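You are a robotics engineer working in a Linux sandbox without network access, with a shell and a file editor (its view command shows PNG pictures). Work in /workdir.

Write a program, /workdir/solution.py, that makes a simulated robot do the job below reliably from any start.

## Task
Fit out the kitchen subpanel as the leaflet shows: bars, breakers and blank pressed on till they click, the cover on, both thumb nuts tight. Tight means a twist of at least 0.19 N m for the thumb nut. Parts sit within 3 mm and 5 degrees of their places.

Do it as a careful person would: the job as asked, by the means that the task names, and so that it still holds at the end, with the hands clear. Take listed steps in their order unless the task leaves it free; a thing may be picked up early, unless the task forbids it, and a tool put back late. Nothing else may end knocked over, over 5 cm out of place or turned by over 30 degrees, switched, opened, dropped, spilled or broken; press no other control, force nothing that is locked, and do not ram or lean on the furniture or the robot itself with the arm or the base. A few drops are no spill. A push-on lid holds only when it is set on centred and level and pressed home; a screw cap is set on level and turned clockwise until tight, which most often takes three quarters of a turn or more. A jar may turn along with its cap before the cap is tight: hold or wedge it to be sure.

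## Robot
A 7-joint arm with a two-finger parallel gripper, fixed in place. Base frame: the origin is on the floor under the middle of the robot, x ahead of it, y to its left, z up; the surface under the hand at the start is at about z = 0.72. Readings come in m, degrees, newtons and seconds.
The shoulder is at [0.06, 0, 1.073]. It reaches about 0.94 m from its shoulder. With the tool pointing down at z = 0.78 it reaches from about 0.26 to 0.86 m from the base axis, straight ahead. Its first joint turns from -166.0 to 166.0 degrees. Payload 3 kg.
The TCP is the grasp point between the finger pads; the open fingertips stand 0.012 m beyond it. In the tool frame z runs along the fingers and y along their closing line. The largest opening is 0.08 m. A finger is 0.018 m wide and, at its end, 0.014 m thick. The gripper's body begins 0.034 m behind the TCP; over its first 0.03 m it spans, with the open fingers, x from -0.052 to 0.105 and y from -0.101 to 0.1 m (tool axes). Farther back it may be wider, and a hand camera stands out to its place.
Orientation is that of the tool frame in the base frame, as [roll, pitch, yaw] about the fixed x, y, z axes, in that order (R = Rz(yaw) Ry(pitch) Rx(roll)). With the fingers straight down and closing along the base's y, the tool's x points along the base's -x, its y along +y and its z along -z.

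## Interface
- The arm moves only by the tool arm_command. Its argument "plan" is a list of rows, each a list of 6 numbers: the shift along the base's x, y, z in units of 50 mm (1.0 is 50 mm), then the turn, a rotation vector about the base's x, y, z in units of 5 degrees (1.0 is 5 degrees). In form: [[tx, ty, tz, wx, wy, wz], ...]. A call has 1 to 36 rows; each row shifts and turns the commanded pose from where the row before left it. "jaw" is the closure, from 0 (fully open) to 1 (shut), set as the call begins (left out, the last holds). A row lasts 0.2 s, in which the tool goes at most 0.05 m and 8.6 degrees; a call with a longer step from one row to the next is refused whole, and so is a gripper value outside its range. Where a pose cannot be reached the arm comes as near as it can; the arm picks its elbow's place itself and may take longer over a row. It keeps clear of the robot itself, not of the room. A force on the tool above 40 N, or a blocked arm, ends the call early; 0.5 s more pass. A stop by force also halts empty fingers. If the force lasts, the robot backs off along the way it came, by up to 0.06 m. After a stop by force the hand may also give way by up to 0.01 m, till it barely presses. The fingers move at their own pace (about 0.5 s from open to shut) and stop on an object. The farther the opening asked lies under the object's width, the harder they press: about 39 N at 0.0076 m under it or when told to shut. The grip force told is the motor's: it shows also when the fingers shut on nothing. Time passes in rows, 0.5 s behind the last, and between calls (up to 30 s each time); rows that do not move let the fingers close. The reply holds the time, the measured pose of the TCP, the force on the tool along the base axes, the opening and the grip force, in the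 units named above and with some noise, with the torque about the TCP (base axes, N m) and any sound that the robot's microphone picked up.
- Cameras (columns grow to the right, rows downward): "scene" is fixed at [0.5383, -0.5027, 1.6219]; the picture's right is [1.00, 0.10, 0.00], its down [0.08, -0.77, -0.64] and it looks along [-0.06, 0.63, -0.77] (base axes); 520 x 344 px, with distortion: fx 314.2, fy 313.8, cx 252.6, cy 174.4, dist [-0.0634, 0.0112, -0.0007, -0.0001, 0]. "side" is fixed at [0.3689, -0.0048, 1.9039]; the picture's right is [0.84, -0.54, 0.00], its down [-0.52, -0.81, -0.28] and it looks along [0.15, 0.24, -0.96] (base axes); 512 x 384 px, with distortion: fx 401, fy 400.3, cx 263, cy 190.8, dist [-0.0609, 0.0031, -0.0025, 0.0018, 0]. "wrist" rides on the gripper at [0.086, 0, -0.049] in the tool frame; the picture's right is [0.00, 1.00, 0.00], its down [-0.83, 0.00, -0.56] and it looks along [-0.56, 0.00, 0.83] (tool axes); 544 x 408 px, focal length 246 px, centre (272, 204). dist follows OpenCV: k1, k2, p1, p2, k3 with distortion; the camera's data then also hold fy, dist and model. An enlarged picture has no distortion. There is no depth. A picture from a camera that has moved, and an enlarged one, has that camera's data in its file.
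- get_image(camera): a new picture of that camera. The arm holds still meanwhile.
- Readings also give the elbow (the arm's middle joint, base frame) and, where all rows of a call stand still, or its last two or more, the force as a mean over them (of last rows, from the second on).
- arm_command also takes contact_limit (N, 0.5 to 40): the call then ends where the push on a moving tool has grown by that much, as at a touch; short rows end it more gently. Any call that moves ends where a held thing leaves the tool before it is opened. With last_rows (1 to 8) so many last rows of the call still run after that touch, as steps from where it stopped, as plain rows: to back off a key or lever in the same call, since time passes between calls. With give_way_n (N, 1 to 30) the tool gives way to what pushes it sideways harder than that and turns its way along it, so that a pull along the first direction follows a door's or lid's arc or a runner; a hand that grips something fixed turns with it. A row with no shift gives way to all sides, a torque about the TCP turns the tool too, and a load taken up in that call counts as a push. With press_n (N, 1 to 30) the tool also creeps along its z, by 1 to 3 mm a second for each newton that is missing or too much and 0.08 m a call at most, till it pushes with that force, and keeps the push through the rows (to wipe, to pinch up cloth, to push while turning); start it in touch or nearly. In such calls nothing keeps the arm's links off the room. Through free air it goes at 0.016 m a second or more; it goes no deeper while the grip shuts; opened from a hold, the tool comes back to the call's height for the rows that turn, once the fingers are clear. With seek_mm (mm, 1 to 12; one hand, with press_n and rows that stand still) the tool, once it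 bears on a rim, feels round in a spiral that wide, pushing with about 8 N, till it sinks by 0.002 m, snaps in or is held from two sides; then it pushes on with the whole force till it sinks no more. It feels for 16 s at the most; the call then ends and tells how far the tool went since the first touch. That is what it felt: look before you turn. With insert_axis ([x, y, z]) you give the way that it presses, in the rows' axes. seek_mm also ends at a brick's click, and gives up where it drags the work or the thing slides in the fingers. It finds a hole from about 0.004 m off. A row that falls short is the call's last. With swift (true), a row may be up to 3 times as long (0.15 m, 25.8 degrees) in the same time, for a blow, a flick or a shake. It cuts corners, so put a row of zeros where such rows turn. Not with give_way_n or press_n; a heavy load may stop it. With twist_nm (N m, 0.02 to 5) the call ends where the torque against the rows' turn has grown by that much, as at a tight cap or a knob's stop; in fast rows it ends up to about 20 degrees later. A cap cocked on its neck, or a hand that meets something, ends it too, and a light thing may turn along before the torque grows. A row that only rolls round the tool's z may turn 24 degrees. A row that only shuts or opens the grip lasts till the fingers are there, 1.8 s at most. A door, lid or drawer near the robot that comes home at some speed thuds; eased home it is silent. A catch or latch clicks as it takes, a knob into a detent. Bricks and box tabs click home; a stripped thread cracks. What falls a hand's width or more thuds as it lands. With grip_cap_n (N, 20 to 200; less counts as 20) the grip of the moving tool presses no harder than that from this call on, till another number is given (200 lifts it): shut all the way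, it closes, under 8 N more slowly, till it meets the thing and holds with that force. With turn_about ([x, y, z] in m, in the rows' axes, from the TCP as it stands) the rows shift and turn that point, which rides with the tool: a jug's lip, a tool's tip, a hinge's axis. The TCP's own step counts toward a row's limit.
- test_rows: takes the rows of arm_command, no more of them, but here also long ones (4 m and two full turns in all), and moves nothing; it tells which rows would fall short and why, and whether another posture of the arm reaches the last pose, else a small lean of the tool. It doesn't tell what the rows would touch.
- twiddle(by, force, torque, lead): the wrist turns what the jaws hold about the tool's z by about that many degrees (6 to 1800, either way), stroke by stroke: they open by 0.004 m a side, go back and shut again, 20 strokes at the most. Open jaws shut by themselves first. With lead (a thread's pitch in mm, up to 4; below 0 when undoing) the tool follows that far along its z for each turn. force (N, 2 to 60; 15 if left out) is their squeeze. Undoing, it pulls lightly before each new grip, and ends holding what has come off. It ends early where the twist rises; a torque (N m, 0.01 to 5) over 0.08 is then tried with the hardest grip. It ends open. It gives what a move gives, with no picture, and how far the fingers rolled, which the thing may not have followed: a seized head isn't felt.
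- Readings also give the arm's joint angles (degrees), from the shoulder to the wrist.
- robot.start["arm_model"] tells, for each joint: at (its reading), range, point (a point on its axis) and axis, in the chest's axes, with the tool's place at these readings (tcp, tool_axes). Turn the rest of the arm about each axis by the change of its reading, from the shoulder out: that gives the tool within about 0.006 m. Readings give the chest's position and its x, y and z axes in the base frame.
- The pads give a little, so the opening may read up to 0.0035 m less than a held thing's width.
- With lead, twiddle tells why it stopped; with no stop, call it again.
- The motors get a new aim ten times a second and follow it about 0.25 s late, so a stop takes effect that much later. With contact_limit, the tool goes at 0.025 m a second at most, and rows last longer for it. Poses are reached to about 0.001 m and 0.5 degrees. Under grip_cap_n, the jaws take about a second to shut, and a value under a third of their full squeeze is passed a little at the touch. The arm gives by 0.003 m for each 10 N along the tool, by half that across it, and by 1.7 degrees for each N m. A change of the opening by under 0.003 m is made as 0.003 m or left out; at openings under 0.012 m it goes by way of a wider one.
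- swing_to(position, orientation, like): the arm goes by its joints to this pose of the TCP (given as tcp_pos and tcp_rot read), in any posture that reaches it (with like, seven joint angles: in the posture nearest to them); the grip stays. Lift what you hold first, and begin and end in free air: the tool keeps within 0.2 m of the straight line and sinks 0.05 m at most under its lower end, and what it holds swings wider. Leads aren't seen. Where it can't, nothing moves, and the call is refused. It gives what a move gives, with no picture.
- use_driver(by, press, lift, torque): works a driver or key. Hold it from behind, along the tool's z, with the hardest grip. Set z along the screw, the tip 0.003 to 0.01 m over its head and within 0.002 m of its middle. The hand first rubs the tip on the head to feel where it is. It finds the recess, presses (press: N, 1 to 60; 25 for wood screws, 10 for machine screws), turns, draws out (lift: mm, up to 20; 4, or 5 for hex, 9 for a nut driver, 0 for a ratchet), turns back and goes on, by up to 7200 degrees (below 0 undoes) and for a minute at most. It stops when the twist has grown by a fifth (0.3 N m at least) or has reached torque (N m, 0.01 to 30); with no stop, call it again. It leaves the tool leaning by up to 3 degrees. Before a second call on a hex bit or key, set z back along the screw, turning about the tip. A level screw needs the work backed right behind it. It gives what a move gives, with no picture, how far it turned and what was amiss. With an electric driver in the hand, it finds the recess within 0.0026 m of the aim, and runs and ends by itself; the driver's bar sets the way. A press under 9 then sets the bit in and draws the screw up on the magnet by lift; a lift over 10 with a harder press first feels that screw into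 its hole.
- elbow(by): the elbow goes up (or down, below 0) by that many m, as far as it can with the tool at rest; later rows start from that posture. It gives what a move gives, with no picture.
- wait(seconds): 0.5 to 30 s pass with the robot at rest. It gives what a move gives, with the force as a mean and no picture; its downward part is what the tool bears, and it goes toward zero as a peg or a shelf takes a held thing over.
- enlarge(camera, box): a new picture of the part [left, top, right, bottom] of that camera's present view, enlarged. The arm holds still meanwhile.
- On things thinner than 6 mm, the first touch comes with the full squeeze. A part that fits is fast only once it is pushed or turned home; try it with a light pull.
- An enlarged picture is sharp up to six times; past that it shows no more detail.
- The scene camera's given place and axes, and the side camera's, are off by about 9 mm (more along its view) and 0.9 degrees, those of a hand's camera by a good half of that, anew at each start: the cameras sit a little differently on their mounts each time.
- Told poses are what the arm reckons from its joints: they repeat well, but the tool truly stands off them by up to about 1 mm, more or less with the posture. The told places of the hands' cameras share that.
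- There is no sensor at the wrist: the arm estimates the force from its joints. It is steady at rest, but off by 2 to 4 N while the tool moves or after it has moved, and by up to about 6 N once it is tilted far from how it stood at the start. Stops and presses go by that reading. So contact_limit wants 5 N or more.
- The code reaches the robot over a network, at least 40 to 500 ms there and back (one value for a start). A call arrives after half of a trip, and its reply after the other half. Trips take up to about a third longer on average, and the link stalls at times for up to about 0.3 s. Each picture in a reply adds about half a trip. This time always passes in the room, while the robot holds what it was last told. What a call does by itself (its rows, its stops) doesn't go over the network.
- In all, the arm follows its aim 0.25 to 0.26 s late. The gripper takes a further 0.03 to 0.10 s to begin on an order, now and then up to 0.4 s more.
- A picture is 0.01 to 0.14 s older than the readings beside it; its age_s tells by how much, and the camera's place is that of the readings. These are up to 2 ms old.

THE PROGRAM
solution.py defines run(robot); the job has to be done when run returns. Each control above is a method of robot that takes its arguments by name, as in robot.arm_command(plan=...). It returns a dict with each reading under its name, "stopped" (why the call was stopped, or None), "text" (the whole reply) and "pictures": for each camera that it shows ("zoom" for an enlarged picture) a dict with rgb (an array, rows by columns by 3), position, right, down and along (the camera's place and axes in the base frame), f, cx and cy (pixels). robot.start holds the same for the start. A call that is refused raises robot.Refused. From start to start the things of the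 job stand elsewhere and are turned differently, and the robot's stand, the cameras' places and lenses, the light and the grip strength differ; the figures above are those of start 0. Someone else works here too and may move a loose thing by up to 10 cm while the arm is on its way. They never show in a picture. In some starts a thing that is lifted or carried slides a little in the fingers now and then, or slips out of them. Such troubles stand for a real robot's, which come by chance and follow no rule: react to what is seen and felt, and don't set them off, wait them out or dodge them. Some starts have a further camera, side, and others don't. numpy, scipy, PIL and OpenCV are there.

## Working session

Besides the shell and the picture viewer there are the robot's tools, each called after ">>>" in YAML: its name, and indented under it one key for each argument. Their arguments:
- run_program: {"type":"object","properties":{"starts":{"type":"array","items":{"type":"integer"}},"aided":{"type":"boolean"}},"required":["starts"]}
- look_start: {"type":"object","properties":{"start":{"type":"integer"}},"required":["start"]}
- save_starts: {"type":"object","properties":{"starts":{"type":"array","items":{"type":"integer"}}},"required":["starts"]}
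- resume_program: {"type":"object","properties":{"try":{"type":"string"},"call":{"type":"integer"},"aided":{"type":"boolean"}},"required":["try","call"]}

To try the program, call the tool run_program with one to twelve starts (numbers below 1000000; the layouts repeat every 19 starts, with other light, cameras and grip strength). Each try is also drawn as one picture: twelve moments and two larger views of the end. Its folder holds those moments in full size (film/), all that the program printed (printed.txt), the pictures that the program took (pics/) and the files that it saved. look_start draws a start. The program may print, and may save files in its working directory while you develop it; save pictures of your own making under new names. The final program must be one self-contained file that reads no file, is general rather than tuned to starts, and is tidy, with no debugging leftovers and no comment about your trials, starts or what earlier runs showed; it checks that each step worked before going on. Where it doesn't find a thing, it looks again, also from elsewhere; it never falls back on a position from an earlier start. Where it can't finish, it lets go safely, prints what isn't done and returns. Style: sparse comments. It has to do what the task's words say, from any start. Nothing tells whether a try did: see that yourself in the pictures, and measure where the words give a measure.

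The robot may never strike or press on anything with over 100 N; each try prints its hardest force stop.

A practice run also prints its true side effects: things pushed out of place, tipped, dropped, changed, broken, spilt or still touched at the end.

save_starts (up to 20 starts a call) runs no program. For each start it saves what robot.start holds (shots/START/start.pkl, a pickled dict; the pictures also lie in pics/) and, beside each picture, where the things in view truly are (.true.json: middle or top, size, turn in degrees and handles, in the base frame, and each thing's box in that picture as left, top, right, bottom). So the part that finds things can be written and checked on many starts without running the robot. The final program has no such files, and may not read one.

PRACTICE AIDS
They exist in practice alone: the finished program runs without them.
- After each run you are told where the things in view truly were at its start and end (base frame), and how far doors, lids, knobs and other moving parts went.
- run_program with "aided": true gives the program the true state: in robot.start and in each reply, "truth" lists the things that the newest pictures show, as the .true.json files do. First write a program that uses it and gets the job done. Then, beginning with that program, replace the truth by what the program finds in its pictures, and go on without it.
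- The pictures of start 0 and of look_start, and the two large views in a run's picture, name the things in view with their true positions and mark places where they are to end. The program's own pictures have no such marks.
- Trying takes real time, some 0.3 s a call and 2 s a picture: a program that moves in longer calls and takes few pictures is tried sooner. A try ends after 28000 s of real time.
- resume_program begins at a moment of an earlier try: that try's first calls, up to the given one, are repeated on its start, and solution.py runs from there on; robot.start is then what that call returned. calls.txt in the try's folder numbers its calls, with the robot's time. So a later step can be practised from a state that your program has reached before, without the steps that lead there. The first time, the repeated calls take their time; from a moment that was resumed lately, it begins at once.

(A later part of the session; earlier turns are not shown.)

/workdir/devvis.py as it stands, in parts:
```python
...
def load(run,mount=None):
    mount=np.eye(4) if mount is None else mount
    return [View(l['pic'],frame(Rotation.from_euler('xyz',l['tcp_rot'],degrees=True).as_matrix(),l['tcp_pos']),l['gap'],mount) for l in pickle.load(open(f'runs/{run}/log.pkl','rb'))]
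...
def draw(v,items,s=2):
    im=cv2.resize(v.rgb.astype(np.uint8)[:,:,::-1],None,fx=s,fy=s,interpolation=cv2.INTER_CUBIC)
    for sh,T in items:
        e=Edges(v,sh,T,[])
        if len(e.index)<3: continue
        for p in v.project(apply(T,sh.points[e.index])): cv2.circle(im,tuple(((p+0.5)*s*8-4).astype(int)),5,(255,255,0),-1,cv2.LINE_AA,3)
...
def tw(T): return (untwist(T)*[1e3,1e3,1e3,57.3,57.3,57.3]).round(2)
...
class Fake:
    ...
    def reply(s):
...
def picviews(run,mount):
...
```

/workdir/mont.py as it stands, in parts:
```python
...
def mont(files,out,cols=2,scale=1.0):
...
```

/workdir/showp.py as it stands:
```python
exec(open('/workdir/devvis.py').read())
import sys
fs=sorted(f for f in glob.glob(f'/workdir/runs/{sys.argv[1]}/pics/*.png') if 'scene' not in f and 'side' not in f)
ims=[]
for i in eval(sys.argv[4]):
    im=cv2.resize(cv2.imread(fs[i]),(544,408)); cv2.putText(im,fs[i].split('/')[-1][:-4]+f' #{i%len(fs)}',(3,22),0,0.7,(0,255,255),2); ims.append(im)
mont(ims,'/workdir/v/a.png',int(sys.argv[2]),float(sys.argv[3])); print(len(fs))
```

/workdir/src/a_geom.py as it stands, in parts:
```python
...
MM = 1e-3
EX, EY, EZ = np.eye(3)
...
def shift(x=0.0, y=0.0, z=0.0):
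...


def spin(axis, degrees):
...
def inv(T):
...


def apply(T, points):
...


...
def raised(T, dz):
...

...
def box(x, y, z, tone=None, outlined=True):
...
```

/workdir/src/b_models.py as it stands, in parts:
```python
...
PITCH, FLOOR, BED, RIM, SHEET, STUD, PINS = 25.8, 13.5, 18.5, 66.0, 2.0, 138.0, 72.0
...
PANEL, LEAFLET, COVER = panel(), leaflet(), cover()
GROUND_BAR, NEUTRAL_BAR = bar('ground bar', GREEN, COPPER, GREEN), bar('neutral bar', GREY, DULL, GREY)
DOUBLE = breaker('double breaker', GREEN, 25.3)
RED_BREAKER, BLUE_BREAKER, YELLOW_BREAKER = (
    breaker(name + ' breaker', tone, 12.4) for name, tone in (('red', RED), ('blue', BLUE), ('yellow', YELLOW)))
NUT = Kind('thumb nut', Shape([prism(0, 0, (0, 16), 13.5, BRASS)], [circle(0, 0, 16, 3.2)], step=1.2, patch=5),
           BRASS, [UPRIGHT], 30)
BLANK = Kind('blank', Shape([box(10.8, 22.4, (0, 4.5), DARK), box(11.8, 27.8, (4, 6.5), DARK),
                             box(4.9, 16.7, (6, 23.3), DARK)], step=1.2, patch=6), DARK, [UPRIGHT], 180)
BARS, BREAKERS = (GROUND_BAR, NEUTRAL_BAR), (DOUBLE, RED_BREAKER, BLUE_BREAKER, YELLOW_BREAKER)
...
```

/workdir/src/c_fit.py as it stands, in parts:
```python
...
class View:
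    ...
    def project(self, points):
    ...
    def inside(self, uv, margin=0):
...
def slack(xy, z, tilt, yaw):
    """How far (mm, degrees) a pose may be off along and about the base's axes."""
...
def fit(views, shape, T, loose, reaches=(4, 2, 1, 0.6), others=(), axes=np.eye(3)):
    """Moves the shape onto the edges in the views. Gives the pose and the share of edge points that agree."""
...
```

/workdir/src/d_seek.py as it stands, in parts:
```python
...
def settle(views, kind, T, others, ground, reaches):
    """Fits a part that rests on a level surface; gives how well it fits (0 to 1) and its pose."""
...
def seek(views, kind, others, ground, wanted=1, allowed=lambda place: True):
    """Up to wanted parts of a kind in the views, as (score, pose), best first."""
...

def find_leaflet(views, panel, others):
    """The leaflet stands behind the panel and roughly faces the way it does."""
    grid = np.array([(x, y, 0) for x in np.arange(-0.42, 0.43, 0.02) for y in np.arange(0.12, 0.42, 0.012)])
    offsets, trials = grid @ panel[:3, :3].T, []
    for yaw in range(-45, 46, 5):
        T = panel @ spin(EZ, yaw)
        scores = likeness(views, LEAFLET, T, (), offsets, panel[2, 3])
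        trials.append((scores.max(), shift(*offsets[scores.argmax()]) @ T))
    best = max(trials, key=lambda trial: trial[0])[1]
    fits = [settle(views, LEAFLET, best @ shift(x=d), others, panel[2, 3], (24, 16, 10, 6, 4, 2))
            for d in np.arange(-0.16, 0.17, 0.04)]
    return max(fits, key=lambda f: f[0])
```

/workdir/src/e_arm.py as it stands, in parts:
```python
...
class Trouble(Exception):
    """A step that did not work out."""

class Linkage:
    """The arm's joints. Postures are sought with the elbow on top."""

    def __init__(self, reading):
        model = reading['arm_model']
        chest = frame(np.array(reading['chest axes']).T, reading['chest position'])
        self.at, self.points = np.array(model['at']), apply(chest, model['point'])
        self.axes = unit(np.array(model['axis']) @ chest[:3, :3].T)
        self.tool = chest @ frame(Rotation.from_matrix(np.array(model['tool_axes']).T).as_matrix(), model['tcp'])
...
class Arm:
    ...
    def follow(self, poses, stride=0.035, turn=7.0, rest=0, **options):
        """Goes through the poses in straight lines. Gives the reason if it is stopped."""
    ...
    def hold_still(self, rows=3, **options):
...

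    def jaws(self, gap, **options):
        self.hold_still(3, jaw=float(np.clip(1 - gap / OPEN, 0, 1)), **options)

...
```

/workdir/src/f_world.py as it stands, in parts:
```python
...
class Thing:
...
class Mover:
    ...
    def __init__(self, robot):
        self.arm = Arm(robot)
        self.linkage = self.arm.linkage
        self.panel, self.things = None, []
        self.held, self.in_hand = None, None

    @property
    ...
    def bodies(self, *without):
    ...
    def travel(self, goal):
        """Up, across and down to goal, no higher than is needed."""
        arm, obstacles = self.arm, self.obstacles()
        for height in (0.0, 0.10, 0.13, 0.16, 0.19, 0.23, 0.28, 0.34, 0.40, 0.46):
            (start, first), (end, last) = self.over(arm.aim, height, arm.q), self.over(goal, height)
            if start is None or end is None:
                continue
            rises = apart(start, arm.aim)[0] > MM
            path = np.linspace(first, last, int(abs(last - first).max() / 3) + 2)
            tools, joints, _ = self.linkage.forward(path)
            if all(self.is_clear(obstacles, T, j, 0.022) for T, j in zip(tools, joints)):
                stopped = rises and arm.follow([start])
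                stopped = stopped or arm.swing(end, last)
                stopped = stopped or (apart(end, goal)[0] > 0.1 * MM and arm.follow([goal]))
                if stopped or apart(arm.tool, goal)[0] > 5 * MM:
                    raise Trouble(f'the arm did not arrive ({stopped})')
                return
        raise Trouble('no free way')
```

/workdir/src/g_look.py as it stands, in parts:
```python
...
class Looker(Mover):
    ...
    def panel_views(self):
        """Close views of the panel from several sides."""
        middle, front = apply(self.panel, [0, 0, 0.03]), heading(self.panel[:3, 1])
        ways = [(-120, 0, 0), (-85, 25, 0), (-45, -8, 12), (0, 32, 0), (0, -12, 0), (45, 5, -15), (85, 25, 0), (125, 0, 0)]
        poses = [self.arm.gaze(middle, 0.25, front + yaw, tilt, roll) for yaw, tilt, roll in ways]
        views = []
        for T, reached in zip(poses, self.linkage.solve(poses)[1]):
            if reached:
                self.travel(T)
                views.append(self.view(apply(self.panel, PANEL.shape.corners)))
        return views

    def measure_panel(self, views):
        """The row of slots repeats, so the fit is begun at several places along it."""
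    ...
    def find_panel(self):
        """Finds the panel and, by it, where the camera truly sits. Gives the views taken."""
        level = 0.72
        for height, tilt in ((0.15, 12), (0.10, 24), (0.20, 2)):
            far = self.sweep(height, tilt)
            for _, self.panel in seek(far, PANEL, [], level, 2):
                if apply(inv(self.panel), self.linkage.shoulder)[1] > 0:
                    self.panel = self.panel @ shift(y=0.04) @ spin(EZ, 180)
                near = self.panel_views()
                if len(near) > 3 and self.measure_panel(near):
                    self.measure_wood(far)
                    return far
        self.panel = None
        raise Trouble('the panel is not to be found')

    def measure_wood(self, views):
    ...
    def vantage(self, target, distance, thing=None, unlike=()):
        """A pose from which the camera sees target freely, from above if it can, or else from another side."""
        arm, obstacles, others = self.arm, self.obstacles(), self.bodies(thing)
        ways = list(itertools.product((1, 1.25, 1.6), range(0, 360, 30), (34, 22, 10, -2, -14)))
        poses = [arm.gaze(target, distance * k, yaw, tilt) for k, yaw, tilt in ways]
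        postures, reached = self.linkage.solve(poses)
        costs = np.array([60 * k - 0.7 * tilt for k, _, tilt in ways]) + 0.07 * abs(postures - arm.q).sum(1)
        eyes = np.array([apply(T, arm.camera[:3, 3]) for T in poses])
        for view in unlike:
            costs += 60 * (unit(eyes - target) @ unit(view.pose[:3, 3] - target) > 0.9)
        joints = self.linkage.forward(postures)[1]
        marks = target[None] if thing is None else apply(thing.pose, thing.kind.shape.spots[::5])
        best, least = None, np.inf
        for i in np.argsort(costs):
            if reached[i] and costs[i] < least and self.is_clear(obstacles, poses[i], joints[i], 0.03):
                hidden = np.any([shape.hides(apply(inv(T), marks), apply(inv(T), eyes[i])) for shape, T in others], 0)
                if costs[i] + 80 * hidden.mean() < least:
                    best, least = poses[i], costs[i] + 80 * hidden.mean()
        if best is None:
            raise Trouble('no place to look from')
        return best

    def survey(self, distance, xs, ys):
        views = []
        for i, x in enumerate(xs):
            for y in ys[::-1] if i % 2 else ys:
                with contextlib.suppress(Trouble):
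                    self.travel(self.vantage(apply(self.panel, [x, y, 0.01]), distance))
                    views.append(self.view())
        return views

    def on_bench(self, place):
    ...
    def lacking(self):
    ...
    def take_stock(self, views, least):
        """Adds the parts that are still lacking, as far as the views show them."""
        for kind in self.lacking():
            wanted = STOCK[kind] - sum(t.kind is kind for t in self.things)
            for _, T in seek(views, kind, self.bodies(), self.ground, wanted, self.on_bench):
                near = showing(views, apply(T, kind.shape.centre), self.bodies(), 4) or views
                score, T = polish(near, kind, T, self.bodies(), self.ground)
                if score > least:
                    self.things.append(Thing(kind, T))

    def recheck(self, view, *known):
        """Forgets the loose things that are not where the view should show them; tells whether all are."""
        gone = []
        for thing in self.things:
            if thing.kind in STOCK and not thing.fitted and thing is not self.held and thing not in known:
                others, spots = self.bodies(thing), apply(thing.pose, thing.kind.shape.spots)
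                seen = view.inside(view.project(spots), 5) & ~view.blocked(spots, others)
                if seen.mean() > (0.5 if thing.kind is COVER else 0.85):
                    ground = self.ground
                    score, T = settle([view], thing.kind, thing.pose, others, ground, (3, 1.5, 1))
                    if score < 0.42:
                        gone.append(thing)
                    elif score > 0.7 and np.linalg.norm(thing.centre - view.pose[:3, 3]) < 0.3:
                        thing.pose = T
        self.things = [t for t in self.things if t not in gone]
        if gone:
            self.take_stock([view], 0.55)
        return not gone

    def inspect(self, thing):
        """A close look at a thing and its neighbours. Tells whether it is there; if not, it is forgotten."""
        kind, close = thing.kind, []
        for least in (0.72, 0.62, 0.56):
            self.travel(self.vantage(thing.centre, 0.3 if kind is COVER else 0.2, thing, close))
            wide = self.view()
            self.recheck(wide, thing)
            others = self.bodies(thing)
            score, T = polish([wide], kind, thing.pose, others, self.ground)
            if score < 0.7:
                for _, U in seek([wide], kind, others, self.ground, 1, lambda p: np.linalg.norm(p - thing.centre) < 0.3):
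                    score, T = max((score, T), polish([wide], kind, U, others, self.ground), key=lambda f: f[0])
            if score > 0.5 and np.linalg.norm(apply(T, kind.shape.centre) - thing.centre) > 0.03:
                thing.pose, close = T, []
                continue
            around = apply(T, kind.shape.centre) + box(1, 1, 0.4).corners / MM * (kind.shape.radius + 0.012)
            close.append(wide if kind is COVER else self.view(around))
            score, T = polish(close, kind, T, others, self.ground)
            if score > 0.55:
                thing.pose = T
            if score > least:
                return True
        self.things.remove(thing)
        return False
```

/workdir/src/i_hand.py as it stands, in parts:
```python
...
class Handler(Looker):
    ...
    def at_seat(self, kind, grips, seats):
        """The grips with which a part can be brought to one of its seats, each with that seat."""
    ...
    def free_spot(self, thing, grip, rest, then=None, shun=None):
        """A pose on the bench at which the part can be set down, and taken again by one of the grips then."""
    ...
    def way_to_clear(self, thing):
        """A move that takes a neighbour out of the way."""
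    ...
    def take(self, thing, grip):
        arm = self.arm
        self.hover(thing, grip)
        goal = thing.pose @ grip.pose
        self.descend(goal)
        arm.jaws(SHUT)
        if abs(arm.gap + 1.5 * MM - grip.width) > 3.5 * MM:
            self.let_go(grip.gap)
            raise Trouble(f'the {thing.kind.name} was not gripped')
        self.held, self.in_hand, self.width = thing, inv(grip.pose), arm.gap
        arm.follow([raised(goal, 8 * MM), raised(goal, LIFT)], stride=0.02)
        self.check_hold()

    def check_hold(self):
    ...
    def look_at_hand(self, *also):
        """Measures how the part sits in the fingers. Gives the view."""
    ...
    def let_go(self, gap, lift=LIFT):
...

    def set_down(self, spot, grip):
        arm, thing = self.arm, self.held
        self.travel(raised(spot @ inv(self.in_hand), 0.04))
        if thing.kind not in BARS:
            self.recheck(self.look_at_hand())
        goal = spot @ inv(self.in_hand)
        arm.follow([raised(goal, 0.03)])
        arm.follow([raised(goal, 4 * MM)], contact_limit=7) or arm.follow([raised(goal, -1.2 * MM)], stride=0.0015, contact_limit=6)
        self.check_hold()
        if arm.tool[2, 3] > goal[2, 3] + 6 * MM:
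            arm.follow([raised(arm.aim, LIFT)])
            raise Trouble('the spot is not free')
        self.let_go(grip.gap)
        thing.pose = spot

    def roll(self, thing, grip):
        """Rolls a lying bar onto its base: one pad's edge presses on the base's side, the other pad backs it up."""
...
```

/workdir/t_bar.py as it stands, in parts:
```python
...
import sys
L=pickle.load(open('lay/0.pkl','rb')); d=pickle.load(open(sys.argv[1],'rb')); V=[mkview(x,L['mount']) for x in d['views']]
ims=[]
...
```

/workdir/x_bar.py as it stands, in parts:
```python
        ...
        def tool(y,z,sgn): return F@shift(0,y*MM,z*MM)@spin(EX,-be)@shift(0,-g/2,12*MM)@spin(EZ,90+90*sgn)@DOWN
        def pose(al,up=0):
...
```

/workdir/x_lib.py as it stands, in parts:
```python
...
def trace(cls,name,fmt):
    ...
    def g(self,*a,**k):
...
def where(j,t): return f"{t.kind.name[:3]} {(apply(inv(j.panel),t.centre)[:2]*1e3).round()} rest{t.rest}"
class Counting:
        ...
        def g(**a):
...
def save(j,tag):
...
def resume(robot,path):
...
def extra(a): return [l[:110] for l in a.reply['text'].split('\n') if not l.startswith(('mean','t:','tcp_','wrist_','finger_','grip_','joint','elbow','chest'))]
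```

>>> run_program:
  starts: [0]

```text
start 0: the program crashed; ended at 353 s after 231 calls; force stops 0; side effects: none; picture: runs/018_start0/film.png
truly, at the start (base frame, m): subpanel cover middle [0.798, 0.002, 0.737], turned -57.0 degrees; neutral bar middle [0.277, 0.646, 0.728], turned -178.0 degrees; ground bar middle [0.174, 0.471, 0.728], turned -140.0 degrees; double breaker middle [0.545, 0.647, 0.745], turned -55.0 degrees; red breaker middle [0.62, 0.386, 0.754], turned 37.0 degrees; blue breaker middle [0.455, 0.519, 0.732], turned 157.0 degrees; yellow breaker middle [0.375, 0.183, 0.732], turned -106.0 degrees; yellow breaker middle [0.573, 0.489, 0.732], turned 165.0 degrees; red breaker middle [0.133, 0.593, 0.732], turned 142.0 degrees; blue breaker middle [0.256, 0.349, 0.732], turned -147.0 degrees; thumb nut middle [0.188, 0.385, 0.728], turned 110.0 degrees; thumb nut middle [0.53, 0.075, 0.728], turned -146.0 degrees; filler blank middle [0.368, 0.381, 0.732], turned 126.0 degrees
truly, at the end (base frame, m): subpanel cover middle [0.798, 0.002, 0.737], turned -57.0 degrees; neutral bar middle [0.595, 0.312, 0.746], turned 135.0 degrees; ground bar middle [0.494, 0.211, 0.746], turned -45.0 degrees; double breaker middle [0.481, 0.325, 0.776], turned -45.0 degrees; red breaker middle [0.508, 0.298, 0.776], turned -45.0 degrees; blue breaker middle [0.526, 0.28, 0.776], turned -45.0 degrees; yellow breaker middle [0.388, 0.571, 0.739], turned 163.0 degrees; yellow breaker middle [0.573, 0.489, 0.732], turned 165.0 degrees; red breaker middle [0.133, 0.593, 0.732], turned 142.0 degrees; blue breaker middle [0.256, 0.349, 0.732], turned -147.0 degrees; thumb nut middle [0.188, 0.385, 0.728], turned 110.0 degrees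; thumb nut middle [0.53, 0.075, 0.728], turned -146.0 degrees; filler blank middle [0.368, 0.381, 0.732], turned 126.0 degrees; subpanel leaflet middle [0.825, 0.511, 0.853], turned -53.0 degrees
 -0.3 -0.1  0.  -0.  -0. ]
    hand 0.81 [-0.1 -0.1  0.7  0.1 -1.4 -0. ] panel 0.82 [ 0.1 -0.1 -0.  -0.  -0.   0. ]
    touch [0.7 0.  2.3] aim z 2.3 [1.4 0.9 0.6] ['stopped in row 10: the force on the tool changed by as much ']
    press10 [0.5 0.4 2. ] aim z 2.3 [0.9 0.  8. ] []
    press18 [0.3 0.5 1.2] aim z 2.3 [-3.2 -2.3 15.7] ['heard: snap']
checkpoint 4 153
blue breaker
  inspect True blu [-245.  120.] rest2
  take tilt 44 w 44.0 gap 43.5 grip 39.1 F [-0.8  0.2 -2.5]
  set_down tilt 46 ag 0.95 inhand [ 2.3  0.1  1.1 -0.1  0.1  0. ]
  inspect True blu [-300.   94.] rest0
  take tilt 0 w 44.0 gap 43.5 grip 38.9 F [ 0.7 -0.5 -1.1]
    hand 0.74 [-0.4  0.5  0.9  0.3  0.1 -0. ] panel 0.91 [-0.2  0.1  0.1 -0.   0.   0. ]
    hand 0.80 [-0.2  0.3  0.9  0.1 -0.3  0. ] panel 0.85 [ 0.   0.1  0.1 -0.   0.   0. ]
    touch [-0.4  0.1  1.7] aim z 1.7 [0.4 0.  0. ] ['stopped in row 9: the force on the tool changed by as much a']
    press10 [-0.3  0.5  1.6] aim z 1.7 [-2.1 -0.   8.3] []
    press18 [-0.4  0.7  1.4] aim z 1.7 [-4.1 -1.6 16.2] []
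    press28 [-0.7  0.2  0.5] aim z 1.7 [-8.8 -3.5 25.7] ['heard: snap']
checkpoint 5 200
yellow breaker
  inspect True yel [ -65. -175.] rest2
  take tilt 0 w 44.0 gap 44.2 grip 39.4 F [ 0.5 -0.3 -0.9]
  set_down tilt 0 ag 0.95 inhand [ 0.1 -0.  -1.  -0.1  0.4 -0. ]
  inspect True yel [-299.  120.] rest2
  take tilt 13 w 44.0 gap 44.2 grip 38.9 F [ 1.7  0.1 -0.4]
  set_down: TROUBLE the arm did not arrive (stopped in row 3: the held thing left the tool; the commanded pose is now the measured one)
Traceback (most recent call last):
  File "solution.py", line 1517, in run
    g=j.fetch(kind,W); seat=inv(j.panel)@j.at_seat(kind,[g],W)[g]
  File "solution.py", line 1448, in fetch
    self.set_down(spot, grip)
    ~~~~~~~~~~~~~^^^^^^^^^^^^
  File "solution.py", line 1481, in g
    try: r=f(self,*a,**k)
           ~^^^^^^^^^^^^^
  File "solution.py", line 1396, in set_down
    self.travel(raised(spot @ inv(self.in_hand), 0.04))
    ~~~~~~~~~~~^^^^^^^^^^^^^^^^^^^^^^^^^^^^^^^^^^^^^^^^
  File "solution.py", line 910, in travel
    raise Trouble(f'the arm did not arrive ({stopped})')
<run_path>.Trouble: the arm did not arrive (stopped in row 3: the held thing left the tool; the commanded pose is now the measured one)
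```

```bash
cd /workdir; sed -n '11,48p' runs/018_start0/printed.txt | cut -c1-120; tail -22 runs/018_start0/calls.txt | cut -c1-200
```

```text
neutral bar
  inspect True neu [-461.   85.] rest1
  roll done
  inspect True neu [-451.   77.] rest0
  take tilt 0 w 11.6 gap 11.2 grip 38.8 F [ 1.9  1.3 -1.1]
    hand 0.84 [ 0.4  0.1  0.1  0.2 -0.2 -0. ] panel 0.81 [-0.1  0.4  0.1 -0.  -0.   0. ]
    hand 0.85 [ 0.5  0.2  0.1  0.4 -0.2 -0.1] panel 0.90 [ 0.  0.  0.  0. -0.  0.]
    touch [0.8 0.1 3.1] aim z 3.1 [ 0.4 -0.2  0.9] ['stopped in row 10: the force on the tool changed by as much ']
    press10 [1.  0.7 2.9] aim z 3.1 [-0.7 -1.6  8.5] []
    press18 [1.4 0.5 1.7] aim z 3.1 [-4.3 -4.7 16.2] ['heard: snap']
checkpoint 2 81
double breaker
  inspect True dou [-271.  274.] rest2
  take tilt 44 w 44.0 gap 43.8 grip 39.5 F [ 1.6 -1.8 -0.4]
  set_down tilt 46 ag 0.99 inhand [ 2.1 -0.3  0.  -0.1  0.3  0.3]
  inspect True dou [-399.  170.] rest0
  take tilt 0 w 44.0 gap 43.8 grip 39.2 F [ 0.7  0.4 -2.5]
    hand 0.74 [ 0.3  0.3  0.9  0.3 -0.6 -0.1] panel 0.86 [ 0.3  0.7  0.  -0.   0.  -0. ]
    hand 0.84 [ 0.2  0.   1.   0.1 -0.4 -0.1] panel 0.94 [-0.   0.8 -0.   0.  -0.   0. ]
    touch [-0.3  0.1  2. ] aim z 2.0 [1.3 0.4 0.2] ['stopped in row 10: the force on the tool changed by as much ']
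    press10 [-0.3  0.6  1.7] aim z 2.0 [-0.2  0.4  6.9] []
    press18 [-0.3  0.6  1.6] aim z 2.0 [-3.2 -1.1 15.2] []
    press28 [-0.3  0.3  0.6] aim z 2.0 [-6.3 -4.7 24.5] ['heard: snap']
checkpoint 3 130
red breaker
  inspect True red [-34. 141.] rest0
  take tilt 0 w 44.0 gap 43.8 grip 38.9 F [-0.2  0.5 -0.4]
    hand 0.78 [-0.1 -0.5  0.8 -0.2 -1.4 -0.3] panel 0.88 [ 0.1 -0.3 -0.1  0.  -0.  -0. ]
    hand 0.81 [-0.1 -0.1  0.7  0.1 -1.4 -0. ] panel 0.82 [ 0.1 -0.1 -0.  -0.  -0.   0. ]
    touch [0.7 0.  2.3] aim z 2.3 [1.4 0.9 0.6] ['stopped in row 10: the force on the tool changed by as much ']
    press10 [0.5 0.4 2. ] aim z 2.3 [0.9 0.  8. ] []
    press18 [0.3 0.5 1.2] aim z 2.3 [-3.2 -2.3 15.7] ['heard: snap']
checkpoint 4 153
blue breaker
  inspect True blu [-245.  120.] rest2
  take tilt 44 w 44.0 gap 43.5 grip 39.1 F [-0.8  0.2 -2.5]
  set_down tilt 46 ag 0.95 inhand [ 2.3  0.1  1.1 -0.1  0.1  0. ]
  inspect True blu [-300.   94.] rest0
210 324.3 s arm_command
211 326.1 s arm_command
212 327.9 s swing_to
213 329.8 s swing_to
214 331.5 s arm_command
215 331.6 s enlarge
216 332.6 s arm_command
217 334.3 s arm_command
218 335.7 s arm_command
219 337.1 s arm_command
220 338.5 s arm_command
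221 340.7 s swing_to
222 340.8 s get_image
223 341.1 s enlarge
224 342.5 s arm_command
225 345.0 s swing_to
226 345.1 s get_image
227 346.1 s arm_command
228 348.7 s arm_command
229 350.2 s arm_command
230 351.6 s arm_command
231 353.1 s arm_command
```

View /workdir/runs/018_start0/film.png

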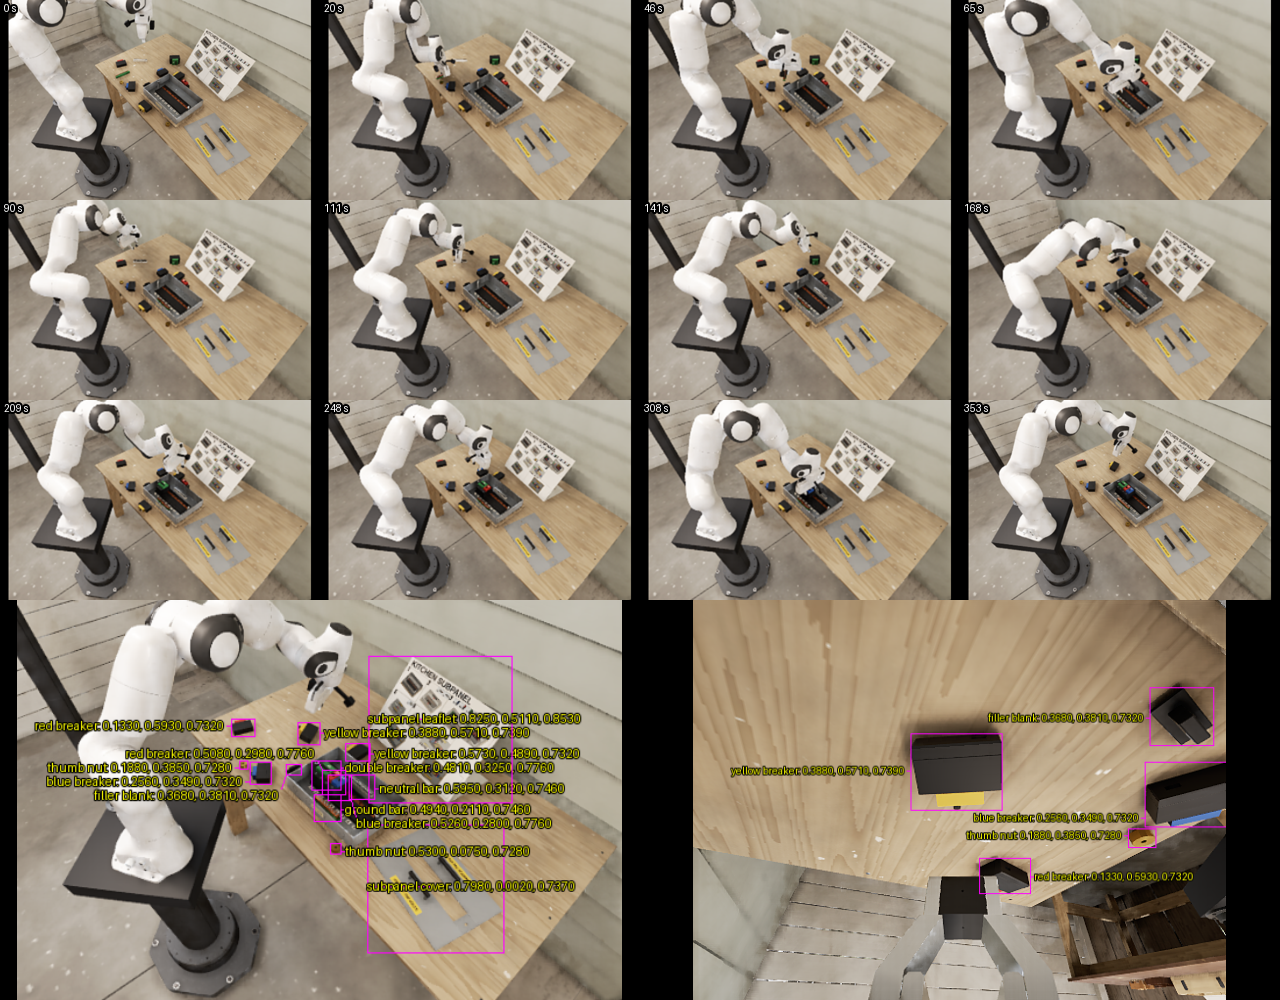

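```bash
cd /workdir; cat > t1.py <<'EOF'
exec(open('/workdir/devvis.py').read())
L=pickle.load(open('lay/0.pkl','rb')); V=picviews('018_start0',L['mount']); P=L['panel']
sl=lambda i:P@shift((i-5)*PITCH*MM,0,BED*MM)
items=[(DOUBLE.shape,sl(1.5)),(RED_BREAKER.shape,sl(3)),(GROUND_BAR.shape,P@shift(0,-.072,.0135)),(NEUTRAL_BAR.shape,P@shift(0,.072,.0135))]
vs=[v for v in V[-16:] if v.inside(v.project(sl(2)[None,:3,3]),20)[0] and np.linalg.norm(v.pose[:3,3]-P[:3,3])<.4]
print(len(vs),[V.index(v)-len(V) for v in vs])
Pn,ag=fit(vs,PANEL.shape,P,slack(3,3,.5,.5),(3,2,1,.6),items); print('panel',tw(inv(P)@Pn),ag)
for sh,T in items:
    U,ag=fit(vs,sh,raised(T,.002),slack(3,5,1,1),(3,2,1,.6),[i for i in items if i[0] is not sh]+[(PANEL.bulk,P)]); print(tw(inv(T)@U),ag)
mont([draw(v,items,1) for v in vs[:3]],'v/a.png',3,0.9)
EOF
python3 t1.py; grep -o '"name": "[a-z ]*"' runs/018_start0/pics/000_side.true.json | sort | uniq -c | head -3; ls runs/018_start0 runs/018_start0/film
```

```text
4 [-12, -9, -8, -5]
panel [-0.02  0.09  0.27  0.09  0.01  0.03] 0.6423927178153446
[-0.12  0.25  1.77  0.04  0.1   0.09] 0.2877959927140255
[-0.36  0.5   1.41 -0.   -0.09  0.12] 0.19444444444444445
[-0.47  0.37  0.24  0.73 -0.34 -0.08] 0.6947976878612717
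[ 0.1  -0.56  1.18  0.03 -0.21 -0.01] 0.7135826771653543
runs/018_start0:
calls.txt
ck_1.pkl
ck_2.pkl
ck_3.pkl
ck_4.pkl
ck_5.pkl
film
film.png
pics
printed.txt
solution.py

runs/018_start0/film:
00_0s.png
01_20s.png
02_46s.png
03_65s.png
04_90s.png
05_111s.png
06_141s.png
07_168s.png
08_209s.png
09_248s.png
10_308s.png
11_353s.pnggrep: runs/018_start0/pics/000_side.true.json: No such file or directory
```

View /workdir/v/a.png

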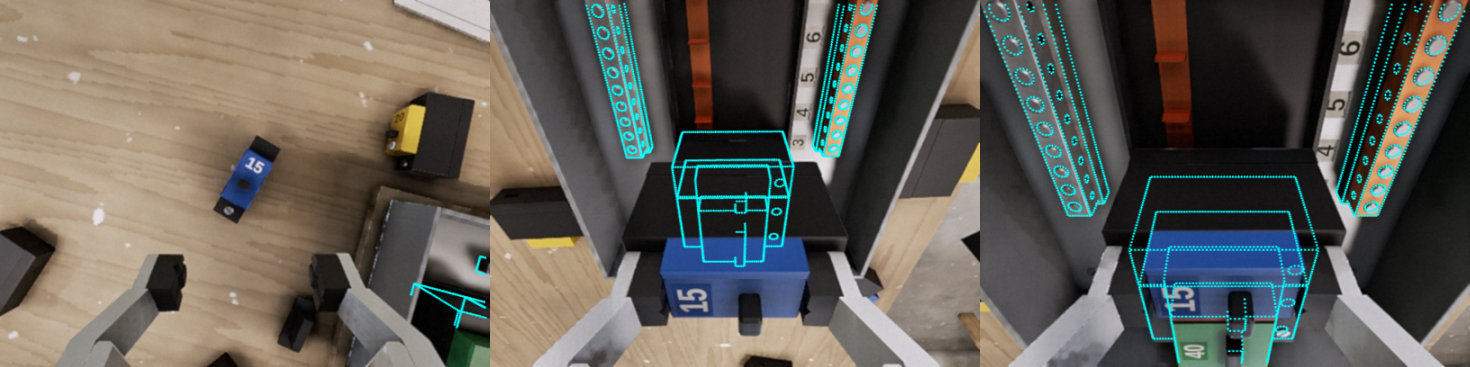

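```bash
cd /workdir
python3 - <<'EOF'
p='src/f_world.py'; s=open(p).read()
s=s.replace('''        self.held, self.in_hand = None, None
''','''        self.held, self.in_hand, self.width = None, None, 0.0
        self.wood, self.missed_at, self.phantoms = None, [], []
''')
open(p,'w').write(s)

p='src/g_look.py'; s=open(p).read()
s=s.replace('''                near = self.panel_views()
                if len(near) > 3 and self.measure_panel(near):
                    self.measure_wood(far)
                    return far
        self.panel = None
''','''                self.things = []
                self.things = [Thing(LEAFLET, find_leaflet(far, self.panel, self.bodies())[1])]
                near = self.panel_views()
                if len(near) > 3 and self.measure_panel(near):
                    self.measure_wood(far)
                    self.things = []
                    self.things = [Thing(LEAFLET, find_leaflet(far, self.panel, self.bodies())[1])]
                    return far
        self.panel = None
''').replace("self.things = []\n                self.things = [Thing(LEAFLET, find_leaflet(far, self.panel, self.bodies())[1])]","self.things = [Thing(LEAFLET, find_leaflet(far, self.panel))]").replace("self.things = []\n                    self.things = [Thing(LEAFLET, find_leaflet(far, self.panel, self.bodies())[1])]","self.things = [Thing(LEAFLET, find_leaflet(far, self.panel))]")
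s=s.replace('''            if reached:
                self.travel(T)
                views.append(self.view(apply(self.panel, PANEL.shape.corners)))
''','''            if reached:
                with contextlib.suppress(NoWay):
                    self.travel(T)
                    views.append(self.view(apply(self.panel, PANEL.shape.corners)))
''')
s=s.replace('''                with contextlib.suppress(Trouble):
                    self.travel(self.vantage(apply''','''                with contextlib.suppress(NoWay):
                    self.travel(self.vantage(apply''')
s=s.replace("raise Trouble('no place to look from')","raise NoWay('there is no place to look from')")
s=s.replace('''            for _, T in seek(views, kind, self.bodies(), self.ground, wanted, self.on_bench):
''','''            false = np.reshape([place for sort, place in self.phantoms if sort is kind], (-1, 3))

            def allowed(place):
                return self.on_bench(place) and (np.linalg.norm(false - place, axis=1) > 0.6 * kind.shape.radius).all()

            for _, T in seek(views, kind, self.bodies(), self.ground, wanted, allowed):
''')
s=s.replace('''        self.things = [t for t in self.things if t not in gone]
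        if gone:
            self.take_stock([view], 0.55)
        return not gone
''','''        for thing in gone:
            self.forget(thing)
        if gone:
            self.take_stock([view], 0.6)
        return not gone

    def forget(self, thing):
        self.things.remove(thing)
        self.missed_at.append(thing.centre)

    def search(self, kind):
        """Looks for what is lacking: where it was last seen, and for a part of this kind all over the bench."""
        while self.lacking() and self.missed_at:
            place, views = self.missed_at.pop(), []
            for distance in (0.3, 0.25):
                with contextlib.suppress(NoWay):
                    if self.lacking():
                        self.travel(self.vantage(place * [1, 1, 0] + (self.ground + 0.01) * EZ, distance, unlike=views))
                        views.append(self.view())
                        self.recheck(views[-1])
                        self.take_stock(views, 0.58)
        self.missed_at = []
        for distance, step, ys, least in ((0.36, 0.25, (-0.07, 0.18), 0.6), (0.25, 0.16, (-0.15, 0.02, 0.18, 0.34), 0.52)):
            if not self.loose(kind):
                self.take_stock(self.survey(distance, np.arange(-0.5, 0.52, step), ys), least)
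        if not self.loose(kind):
            self.phantoms = []
            raise Trouble(f'the {kind.name} is not to be found')

    def loose(self, kind):
        return [t for t in self.things if t.kind is kind and not t.fitted]
''')
s=s.replace('''        self.things.remove(thing)
        return False
''','''        self.forget(thing)
        self.phantoms.append((kind, thing.centre))
        return False
''')
open(p,'w').write(s)

p='src/d_seek.py'; s=open(p).read()
s=s.replace("def find_leaflet(views, panel, others):","def find_leaflet(views, panel):")
s=s.replace("fits = [settle(views, LEAFLET, best @ shift(x=d), others, panel","fits = [settle(views, LEAFLET, best @ shift(x=d), [(PANEL.bulk, panel)], panel")
s=s.replace("    return max(fits, key=lambda f: f[0])\n","    return max(fits, key=lambda f: f[0])[1]\n")
open(p,'w').write(s)

p='src/e_arm.py'; s=open(p).read()
s=s.replace('''class Linkage:''','''class NoWay(Trouble):
    """A move that was not begun."""


class Linkage:''')
s=s.replace('''    def jaws(self''','''    def press(self, force, **options):
        """Pushes along the tool; gives what was heard. The arm gives under the push, so its aim then lies beyond it."""
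        self.hold_still(6, press_n=force, **options)
        along = self.tool[:3, 2]
        self.aim = shift(*(along * max(0.0, -self.force @ along) * 0.3 * MM)) @ self.tool
        return self.heard

    @property
    def heard(self):
        return ''.join(line for line in self.reply['text'].splitlines() if line.startswith('heard'))

    def jaws(self''')
open(p,'w').write(s)
p='src/f_world.py'; s=open(p).read()
s=s.replace("raise Trouble('no free way')","raise NoWay('there is no free way')")
open(p,'w').write(s)
EOF
cat > src/j_job.py <<'EOF'


# ---------------------------------------------------------------- the job

def slot(number):
    return shift((number - 5) * PITCH * MM, 0, (BED + 1.5) * MM)


STEPS = [(GROUND_BAR, shift(0, -PINS * MM, (FLOOR + 1) * MM)), (NEUTRAL_BAR, shift(0, PINS * MM, (FLOOR + 1) * MM)),
         (DOUBLE, slot(1.5)), (RED_BREAKER, slot(3)), (BLUE_BREAKER, slot(4)),
         (YELLOW_BREAKER, slot(6)), (YELLOW_BREAKER, slot(7)), (RED_BREAKER, slot(8)), (BLUE_BREAKER, slot(9)),
         (COVER, shift(z=RIM * MM)),
         (NUT, shift(-STUD * MM, 0, (RIM + SHEET) * MM)), (NUT, shift(STUD * MM, 0, (RIM + SHEET) * MM)),
         (BLANK, shift(z=(RIM + SHEET - 4) * MM))]


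class Fitter(Handler):
    """Fits the parts into the panel."""

    current = None

    def get_bearings(self):
        far = self.find_panel()
        self.take_stock(far + self.survey(0.36, np.arange(-0.5, 0.52, 0.25), (-0.07, 0.18)), 0.55)

    def plan(self, kind, seats):
        self.search(kind)
        loose = sorted(self.loose(kind), key=lambda t: (t is not self.current, t.rest > 0))
        for way in (self.next_move, self.awkward_move, lambda t, _: self.way_to_clear(t)):
            for thing in loose:
                move = way(thing, seats)
                if move:
                    return move
        for thing in loose:
            self.inspect(thing)
        raise Trouble(f'the {kind.name} cannot be got at')

    def fetch(self, kind, seats):
        """Takes a part upright, regripping it as needed. Gives the seat that it can be brought to."""
        seen = None
        for _ in range(20):
            thing, grip, spot = self.plan(kind, seats)
            self.current = thing
            if thing is not seen:
                seen = thing if self.inspect(thing) else None
            elif spot is not None:
                self.take(thing, grip)
                self.set_down(spot)
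                seen = None
            elif thing.rest:
                self.roll(thing, grip)
                seen = None
            else:
                self.take(thing, grip)
                return inv(self.panel) @ self.at_seat(kind, [grip], seats)[grip]
        raise Trouble(f'the {kind.name} would not stand up')

    def sight(self, seat):
        """The tool pose that brings the held part to its seat, from one picture of both."""
        view = self.look_at_hand(apply(self.panel @ seat, box(70, 60, 1).corners))
        others = self.bodies()[1:] + [(self.held.kind.shape, self.arm.tool @ self.in_hand)]
        panel, agreement = fit([view], PANEL.shape, self.panel, slack(2, 0.2, 0.01, 0.2), (2, 1.2, 0.8, 0.6), others)
        self.local = panel if agreement > 0.5 else self.panel
        self.panel_agreement = agreement
        return self.local @ seat @ inv(self.in_hand)

    def lower_to(self, seat, aside, high, low):
        """Brings the held part down beside its neighbours and then onto its seat. Gives the pose aimed at."""
        arm, beside = self.arm, shift(aside) @ seat
        self.travel(raised(self.panel @ beside @ inv(self.in_hand), high))
        goal = self.sight(beside)
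        if arm.follow([raised(goal, high), raised(goal, low)], contact_limit=8):
            raise Trouble(f'the {self.held.kind.name} met something over its place')
        goal = self.sight(seat)
        arm.follow([raised(goal, low)], rest=1)
        arm.follow([raised(goal, -3 * MM)], stride=0.0015, contact_limit=6)
        self.check_hold()
        return goal

    def snap_in(self, goal):
        arm = self.arm
        snapped = arm.heard
        if not snapped and arm.tool[2, 3] > goal[2, 3] + 3.5 * MM:
            snapped = arm.press(12, seek_mm=4)
        for force in (12, 20, 28, 34):
            snapped = snapped or arm.press(force)
        arm.follow([arm.tool])
        if not snapped:
            raise Trouble(f'the {self.held.kind.name} did not click')

    def install(self, kind, seat):
        ways = [self.panel @ seat @ spin(EZ, yaw) for yaw in range(0, 360, 180 if kind in BARS else kind.period)]
        seat = self.fetch(kind, ways)
        thing = self.held
        self.snap_in(self.lower_to(seat, 2.5 * MM * (kind in BREAKERS), 0.078, 0.013))
        self.let_go(self.grip.width + 8 * MM, 0.08)
        thing.pose, thing.fitted = self.panel @ seat, True

    def recover(self):
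        """Gets the hand free and empty after a trouble."""
        arm, thing = self.arm, self.held
        if thing and arm.gap < self.width - 3 * MM:
            thing.pose, self.held = arm.tool @ self.in_hand, None
            self.forget(thing)
        low = self.ground + (0.17 if self.held else 0.12) - arm.tool[2, 3]
        if low > 0:
            arm.follow([raised(arm.aim, low)], stride=0.02)
        if self.held:
            spot = self.free_spot(thing, self.grip, self.taken_rest)
            if spot is None:
                raise Trouble(f'there is no room to set the {thing.kind.name} down')
            self.set_down(spot)

    def carry_out(self, kind, seat):
        troubled = False
        for attempt in range(12):
            try:
                if troubled:
                    self.recover()
                return self.install(kind, seat)
            except Trouble as trouble:
                print(f'{kind.name}: {trouble}')
                troubled = True
        raise Trouble(f'the {kind.name} could not be fitted')
EOF
python3 - <<'EOF'
p='/workdir/src/i_hand.py'; s=open(p).read()
s=s.replace("        self.held, self.in_hand, self.width = thing, inv(grip.pose), arm.gap\n","        self.held, self.in_hand, self.width = thing, inv(grip.pose), arm.gap\n        self.grip, self.taken_rest = grip, thing.rest\n")
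s=s.replace("def set_down(self, spot, grip):","def set_down(self, spot):").replace("        self.let_go(grip.gap)\n        thing.pose = spot","        self.let_go(self.grip.gap)\n        thing.pose = spot")
s=s.replace("goal[2, 3] + 6 * MM","goal[2, 3] + 9 * MM")
open(p,'w').write(s)
EOF
cat > x_trace.py <<'EOF'
trace(Looker,'inspect',lambda j,r,t:f'{r} {where(j,t)}')
trace(Looker,'forget',lambda j,r,t:f'{where(j,t)}')
trace(Handler,'take',lambda j,r,t,g:f'tilt {np.degrees(np.arccos(-j.arm.tool[2,2])):.0f} w {g.width*1e3:.1f} gap {j.arm.gap*1e3:.1f} grip {j.arm.reply["grip_force"]} F {j.arm.force[2]} n{j.arm.robot.n}')
trace(Handler,'set_down',lambda j,r,s:f'tilt {np.degrees(np.arccos(-j.arm.tool[2,2])):.0f} ag {getattr(j,"agreement",0):.2f} inhand {tw(j.in_hand@j.grip.pose)}')
trace(Handler,'roll',lambda j,r,t,g:'done')
trace(Fitter,'sight',lambda j,r,s:f'hand {j.agreement:.2f} {tw(j.in_hand@j.grip.pose)} panel {j.panel_agreement:.2f} {tw(inv(j.panel)@j.local)[[0,1,5]]}')
trace(Fitter,'lower_to',lambda j,r,*a:f'touch {((j.arm.tool-r)[:3,3]*1e3).round(1)}')
trace(Arm,'press',lambda a,r,n:f'{n} z {a.tool[2,3]*1e3:.1f} {extra(a)}')
EOF
cat > x_ins.py <<'EOF'
def run(robot):
    j=Fitter(Counting(robot)); j.get_bearings(); print('stock',[where(j,t) for t in j.things],'lacking',[k.name for k in j.lacking()]); save(j,'0')
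    for i,(kind,seat) in enumerate(STEPS[:9]):
        print(kind.name); j.carry_out(kind,seat); save(j,str(i+1))
EOF
./build.sh x_lib.py x_trace.py x_ins.py
```

```text
1649 solution.py
```

>>> run_program:
  starts: [0]

```text
start 0: the program ran to its end; ended at 855 s after 544 calls; force stops 0; side effects: none; picture: runs/019_start0/film.png
truly, at the start (base frame, m): subpanel cover middle [0.798, 0.002, 0.737], turned -57.0 degrees; neutral bar middle [0.277, 0.646, 0.728], turned -178.0 degrees; ground bar middle [0.174, 0.471, 0.728], turned -140.0 degrees; double breaker middle [0.545, 0.647, 0.745], turned -55.0 degrees; red breaker middle [0.62, 0.386, 0.754], turned 37.0 degrees; blue breaker middle [0.455, 0.519, 0.732], turned 157.0 degrees; yellow breaker middle [0.375, 0.183, 0.732], turned -106.0 degrees; yellow breaker middle [0.573, 0.489, 0.732], turned 165.0 degrees; red breaker middle [0.133, 0.593, 0.732], turned 142.0 degrees; blue breaker middle [0.256, 0.349, 0.732], turned -147.0 degrees; thumb nut middle [0.188, 0.385, 0.728], turned 110.0 degrees; thumb nut middle [0.53, 0.075, 0.728], turned -146.0 degrees; filler blank middle [0.368, 0.381, 0.732], turned 126.0 degrees
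truly, at the end (base frame, m): subpanel cover middle [0.798, 0.002, 0.737], turned -57.0 degrees; neutral bar middle [0.595, 0.312, 0.746], turned 135.0 degrees; ground bar middle [0.494, 0.211, 0.746], turned 135.0 degrees; double breaker middle [0.481, 0.325, 0.776], turned -45.0 degrees; red breaker middle [0.508, 0.298, 0.776], turned -45.0 degrees; blue breaker middle [0.526, 0.28, 0.776], turned -45.0 degrees; yellow breaker middle [0.563, 0.243, 0.776], turned -45.0 degrees; yellow breaker middle [0.581, 0.225, 0.776], turned -45.0 degrees; red breaker middle [0.599, 0.207, 0.776], turned -45.0 degrees; blue breaker middle [0.617, 0.189, 0.776], turned -45.0 degrees; thumb nut middle [0.188, 0.385, 0.728], turned 110.0 degrees; thumb nut middle [0.53, 0.075, 0.728], turned -146.0 degrees; filler blank middle [0.368, 0.381, 0.732], turned 126.0 degrees; subpanel leaflet middle [0.825, 0.511, 0.853], turned -53.0 degrees
0.1  1.3 -0.2] panel 0.84 [ 0.1 -0.2  0. ]
  sight hand 0.85 [ 1.7  0.2  0.4 -0.1 -1.2 -0.1] panel 0.87 [ 0.3 -0.3  0.1]
  lower_to touch [0.5 0.1 1.3]
  press 12 z 800.5 []
  press 20 z 800.4 []
  press 28 z 799.6 ['heard: snap']
checkpoint 7 389
red breaker
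  inspect True red [-525.  -54.] rest2
  take tilt 20 w 44.0 gap 44.2 grip 39.1 F -2.3 n400
  set_down: TROUBLE the arm did not arrive (the arm was blocked (arm near the robot's body); the commanded pose is now the measured one)
red breaker: the arm did not arrive (the arm was blocked (arm near the robot's body); the commanded pose is now the measured one)
  set_down tilt 20 ag 0.83 inhand [-0.1  0.6 -0.5  0.4 -0.3  0.4]
  inspect True red [-500.  -55.] rest2
  take tilt 20 w 44.0 gap 44.2 grip 38.8 F 0.1 n422
  set_down tilt 72 ag 0.82 inhand [-5.3 -0.3  2.5 -0.3 -1.7 -0.1]
  inspect True red [-499. -106.] rest0
  take tilt 0 w 44.0 gap 43.5 grip 39.3 F -2.1 n442
  sight hand 0.70 [ 0.6 -0.3  0.6 -0.1 -0.2 -0.5] panel 0.87 [ 0.2 -0.6  0. ]
  sight hand 0.96 [ 0.6 -0.2  0.9  0.1 -1.6 -0.4] panel 0.68 [-0.2 -0.6  0. ]
  lower_to touch [0.8 0.  0.5]
  press 12 z 800.2 ['stops so far: 1']
  press 20 z 799.1 ['heard: snap', 'stops so far: 1']
checkpoint 8 456
blue breaker
  inspect True blu [-266. -141.] rest2
  take: TROUBLE the blue breaker slipped out
blue breaker: the blue breaker slipped out
  forget blu [-265. -141.] rest2
  inspect True blu [-281. -162.] rest2
  take tilt 18 w 45.4 gap 46.1 grip 38.7 F -2.4 n480
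  set_down tilt 17 ag 0.77 inhand [-0.1 -0.1 -0.3 -0.3  0.6  0.1]
  inspect True blu [-349.   21.] rest2
  take tilt 44 w 44.0 gap 43.5 grip 38.5 F -3.2 n497
  set_down tilt 47 ag 0.96 inhand [ 1.2 -0.   0.4 -0.2  0.7 -0. ]
  inspect True blu [-325.   70.] rest0
  take tilt 0 w 44.0 gap 43.5 grip 38.7 F -2.0 n518
  lower_to: TROUBLE the arm did not arrive (stopped in row 3: the held thing left the tool; the commanded pose is now the measured one)
blue breaker: the arm did not arrive (stopped in row 3: the held thing left the tool; the commanded pose is now the measured one)
  forget blu [-325.   69.] rest0
  inspect True blu [-322.   62.] rest0
  take tilt 0 w 44.0 gap 43.5 grip 39.2 F -1.0 n531
  sight hand 0.79 [ 0.8  0.5  0.2  0.2 -0.7  0. ] panel 0.76 [ 0.3 -0.4 -0. ]
  sight hand 0.73 [ 0.3  0.2  0.3 -0.  -0.2  0.2] panel 0.83 [ 0.5 -0.1 -0. ]
  lower_to touch [-0.   0.2  0.6]
  press 12 z 799.9 ['stops so far: 1']
  press 20 z 799.2 ['heard: snap', 'stops so far: 1']
checkpoint 9 544
```

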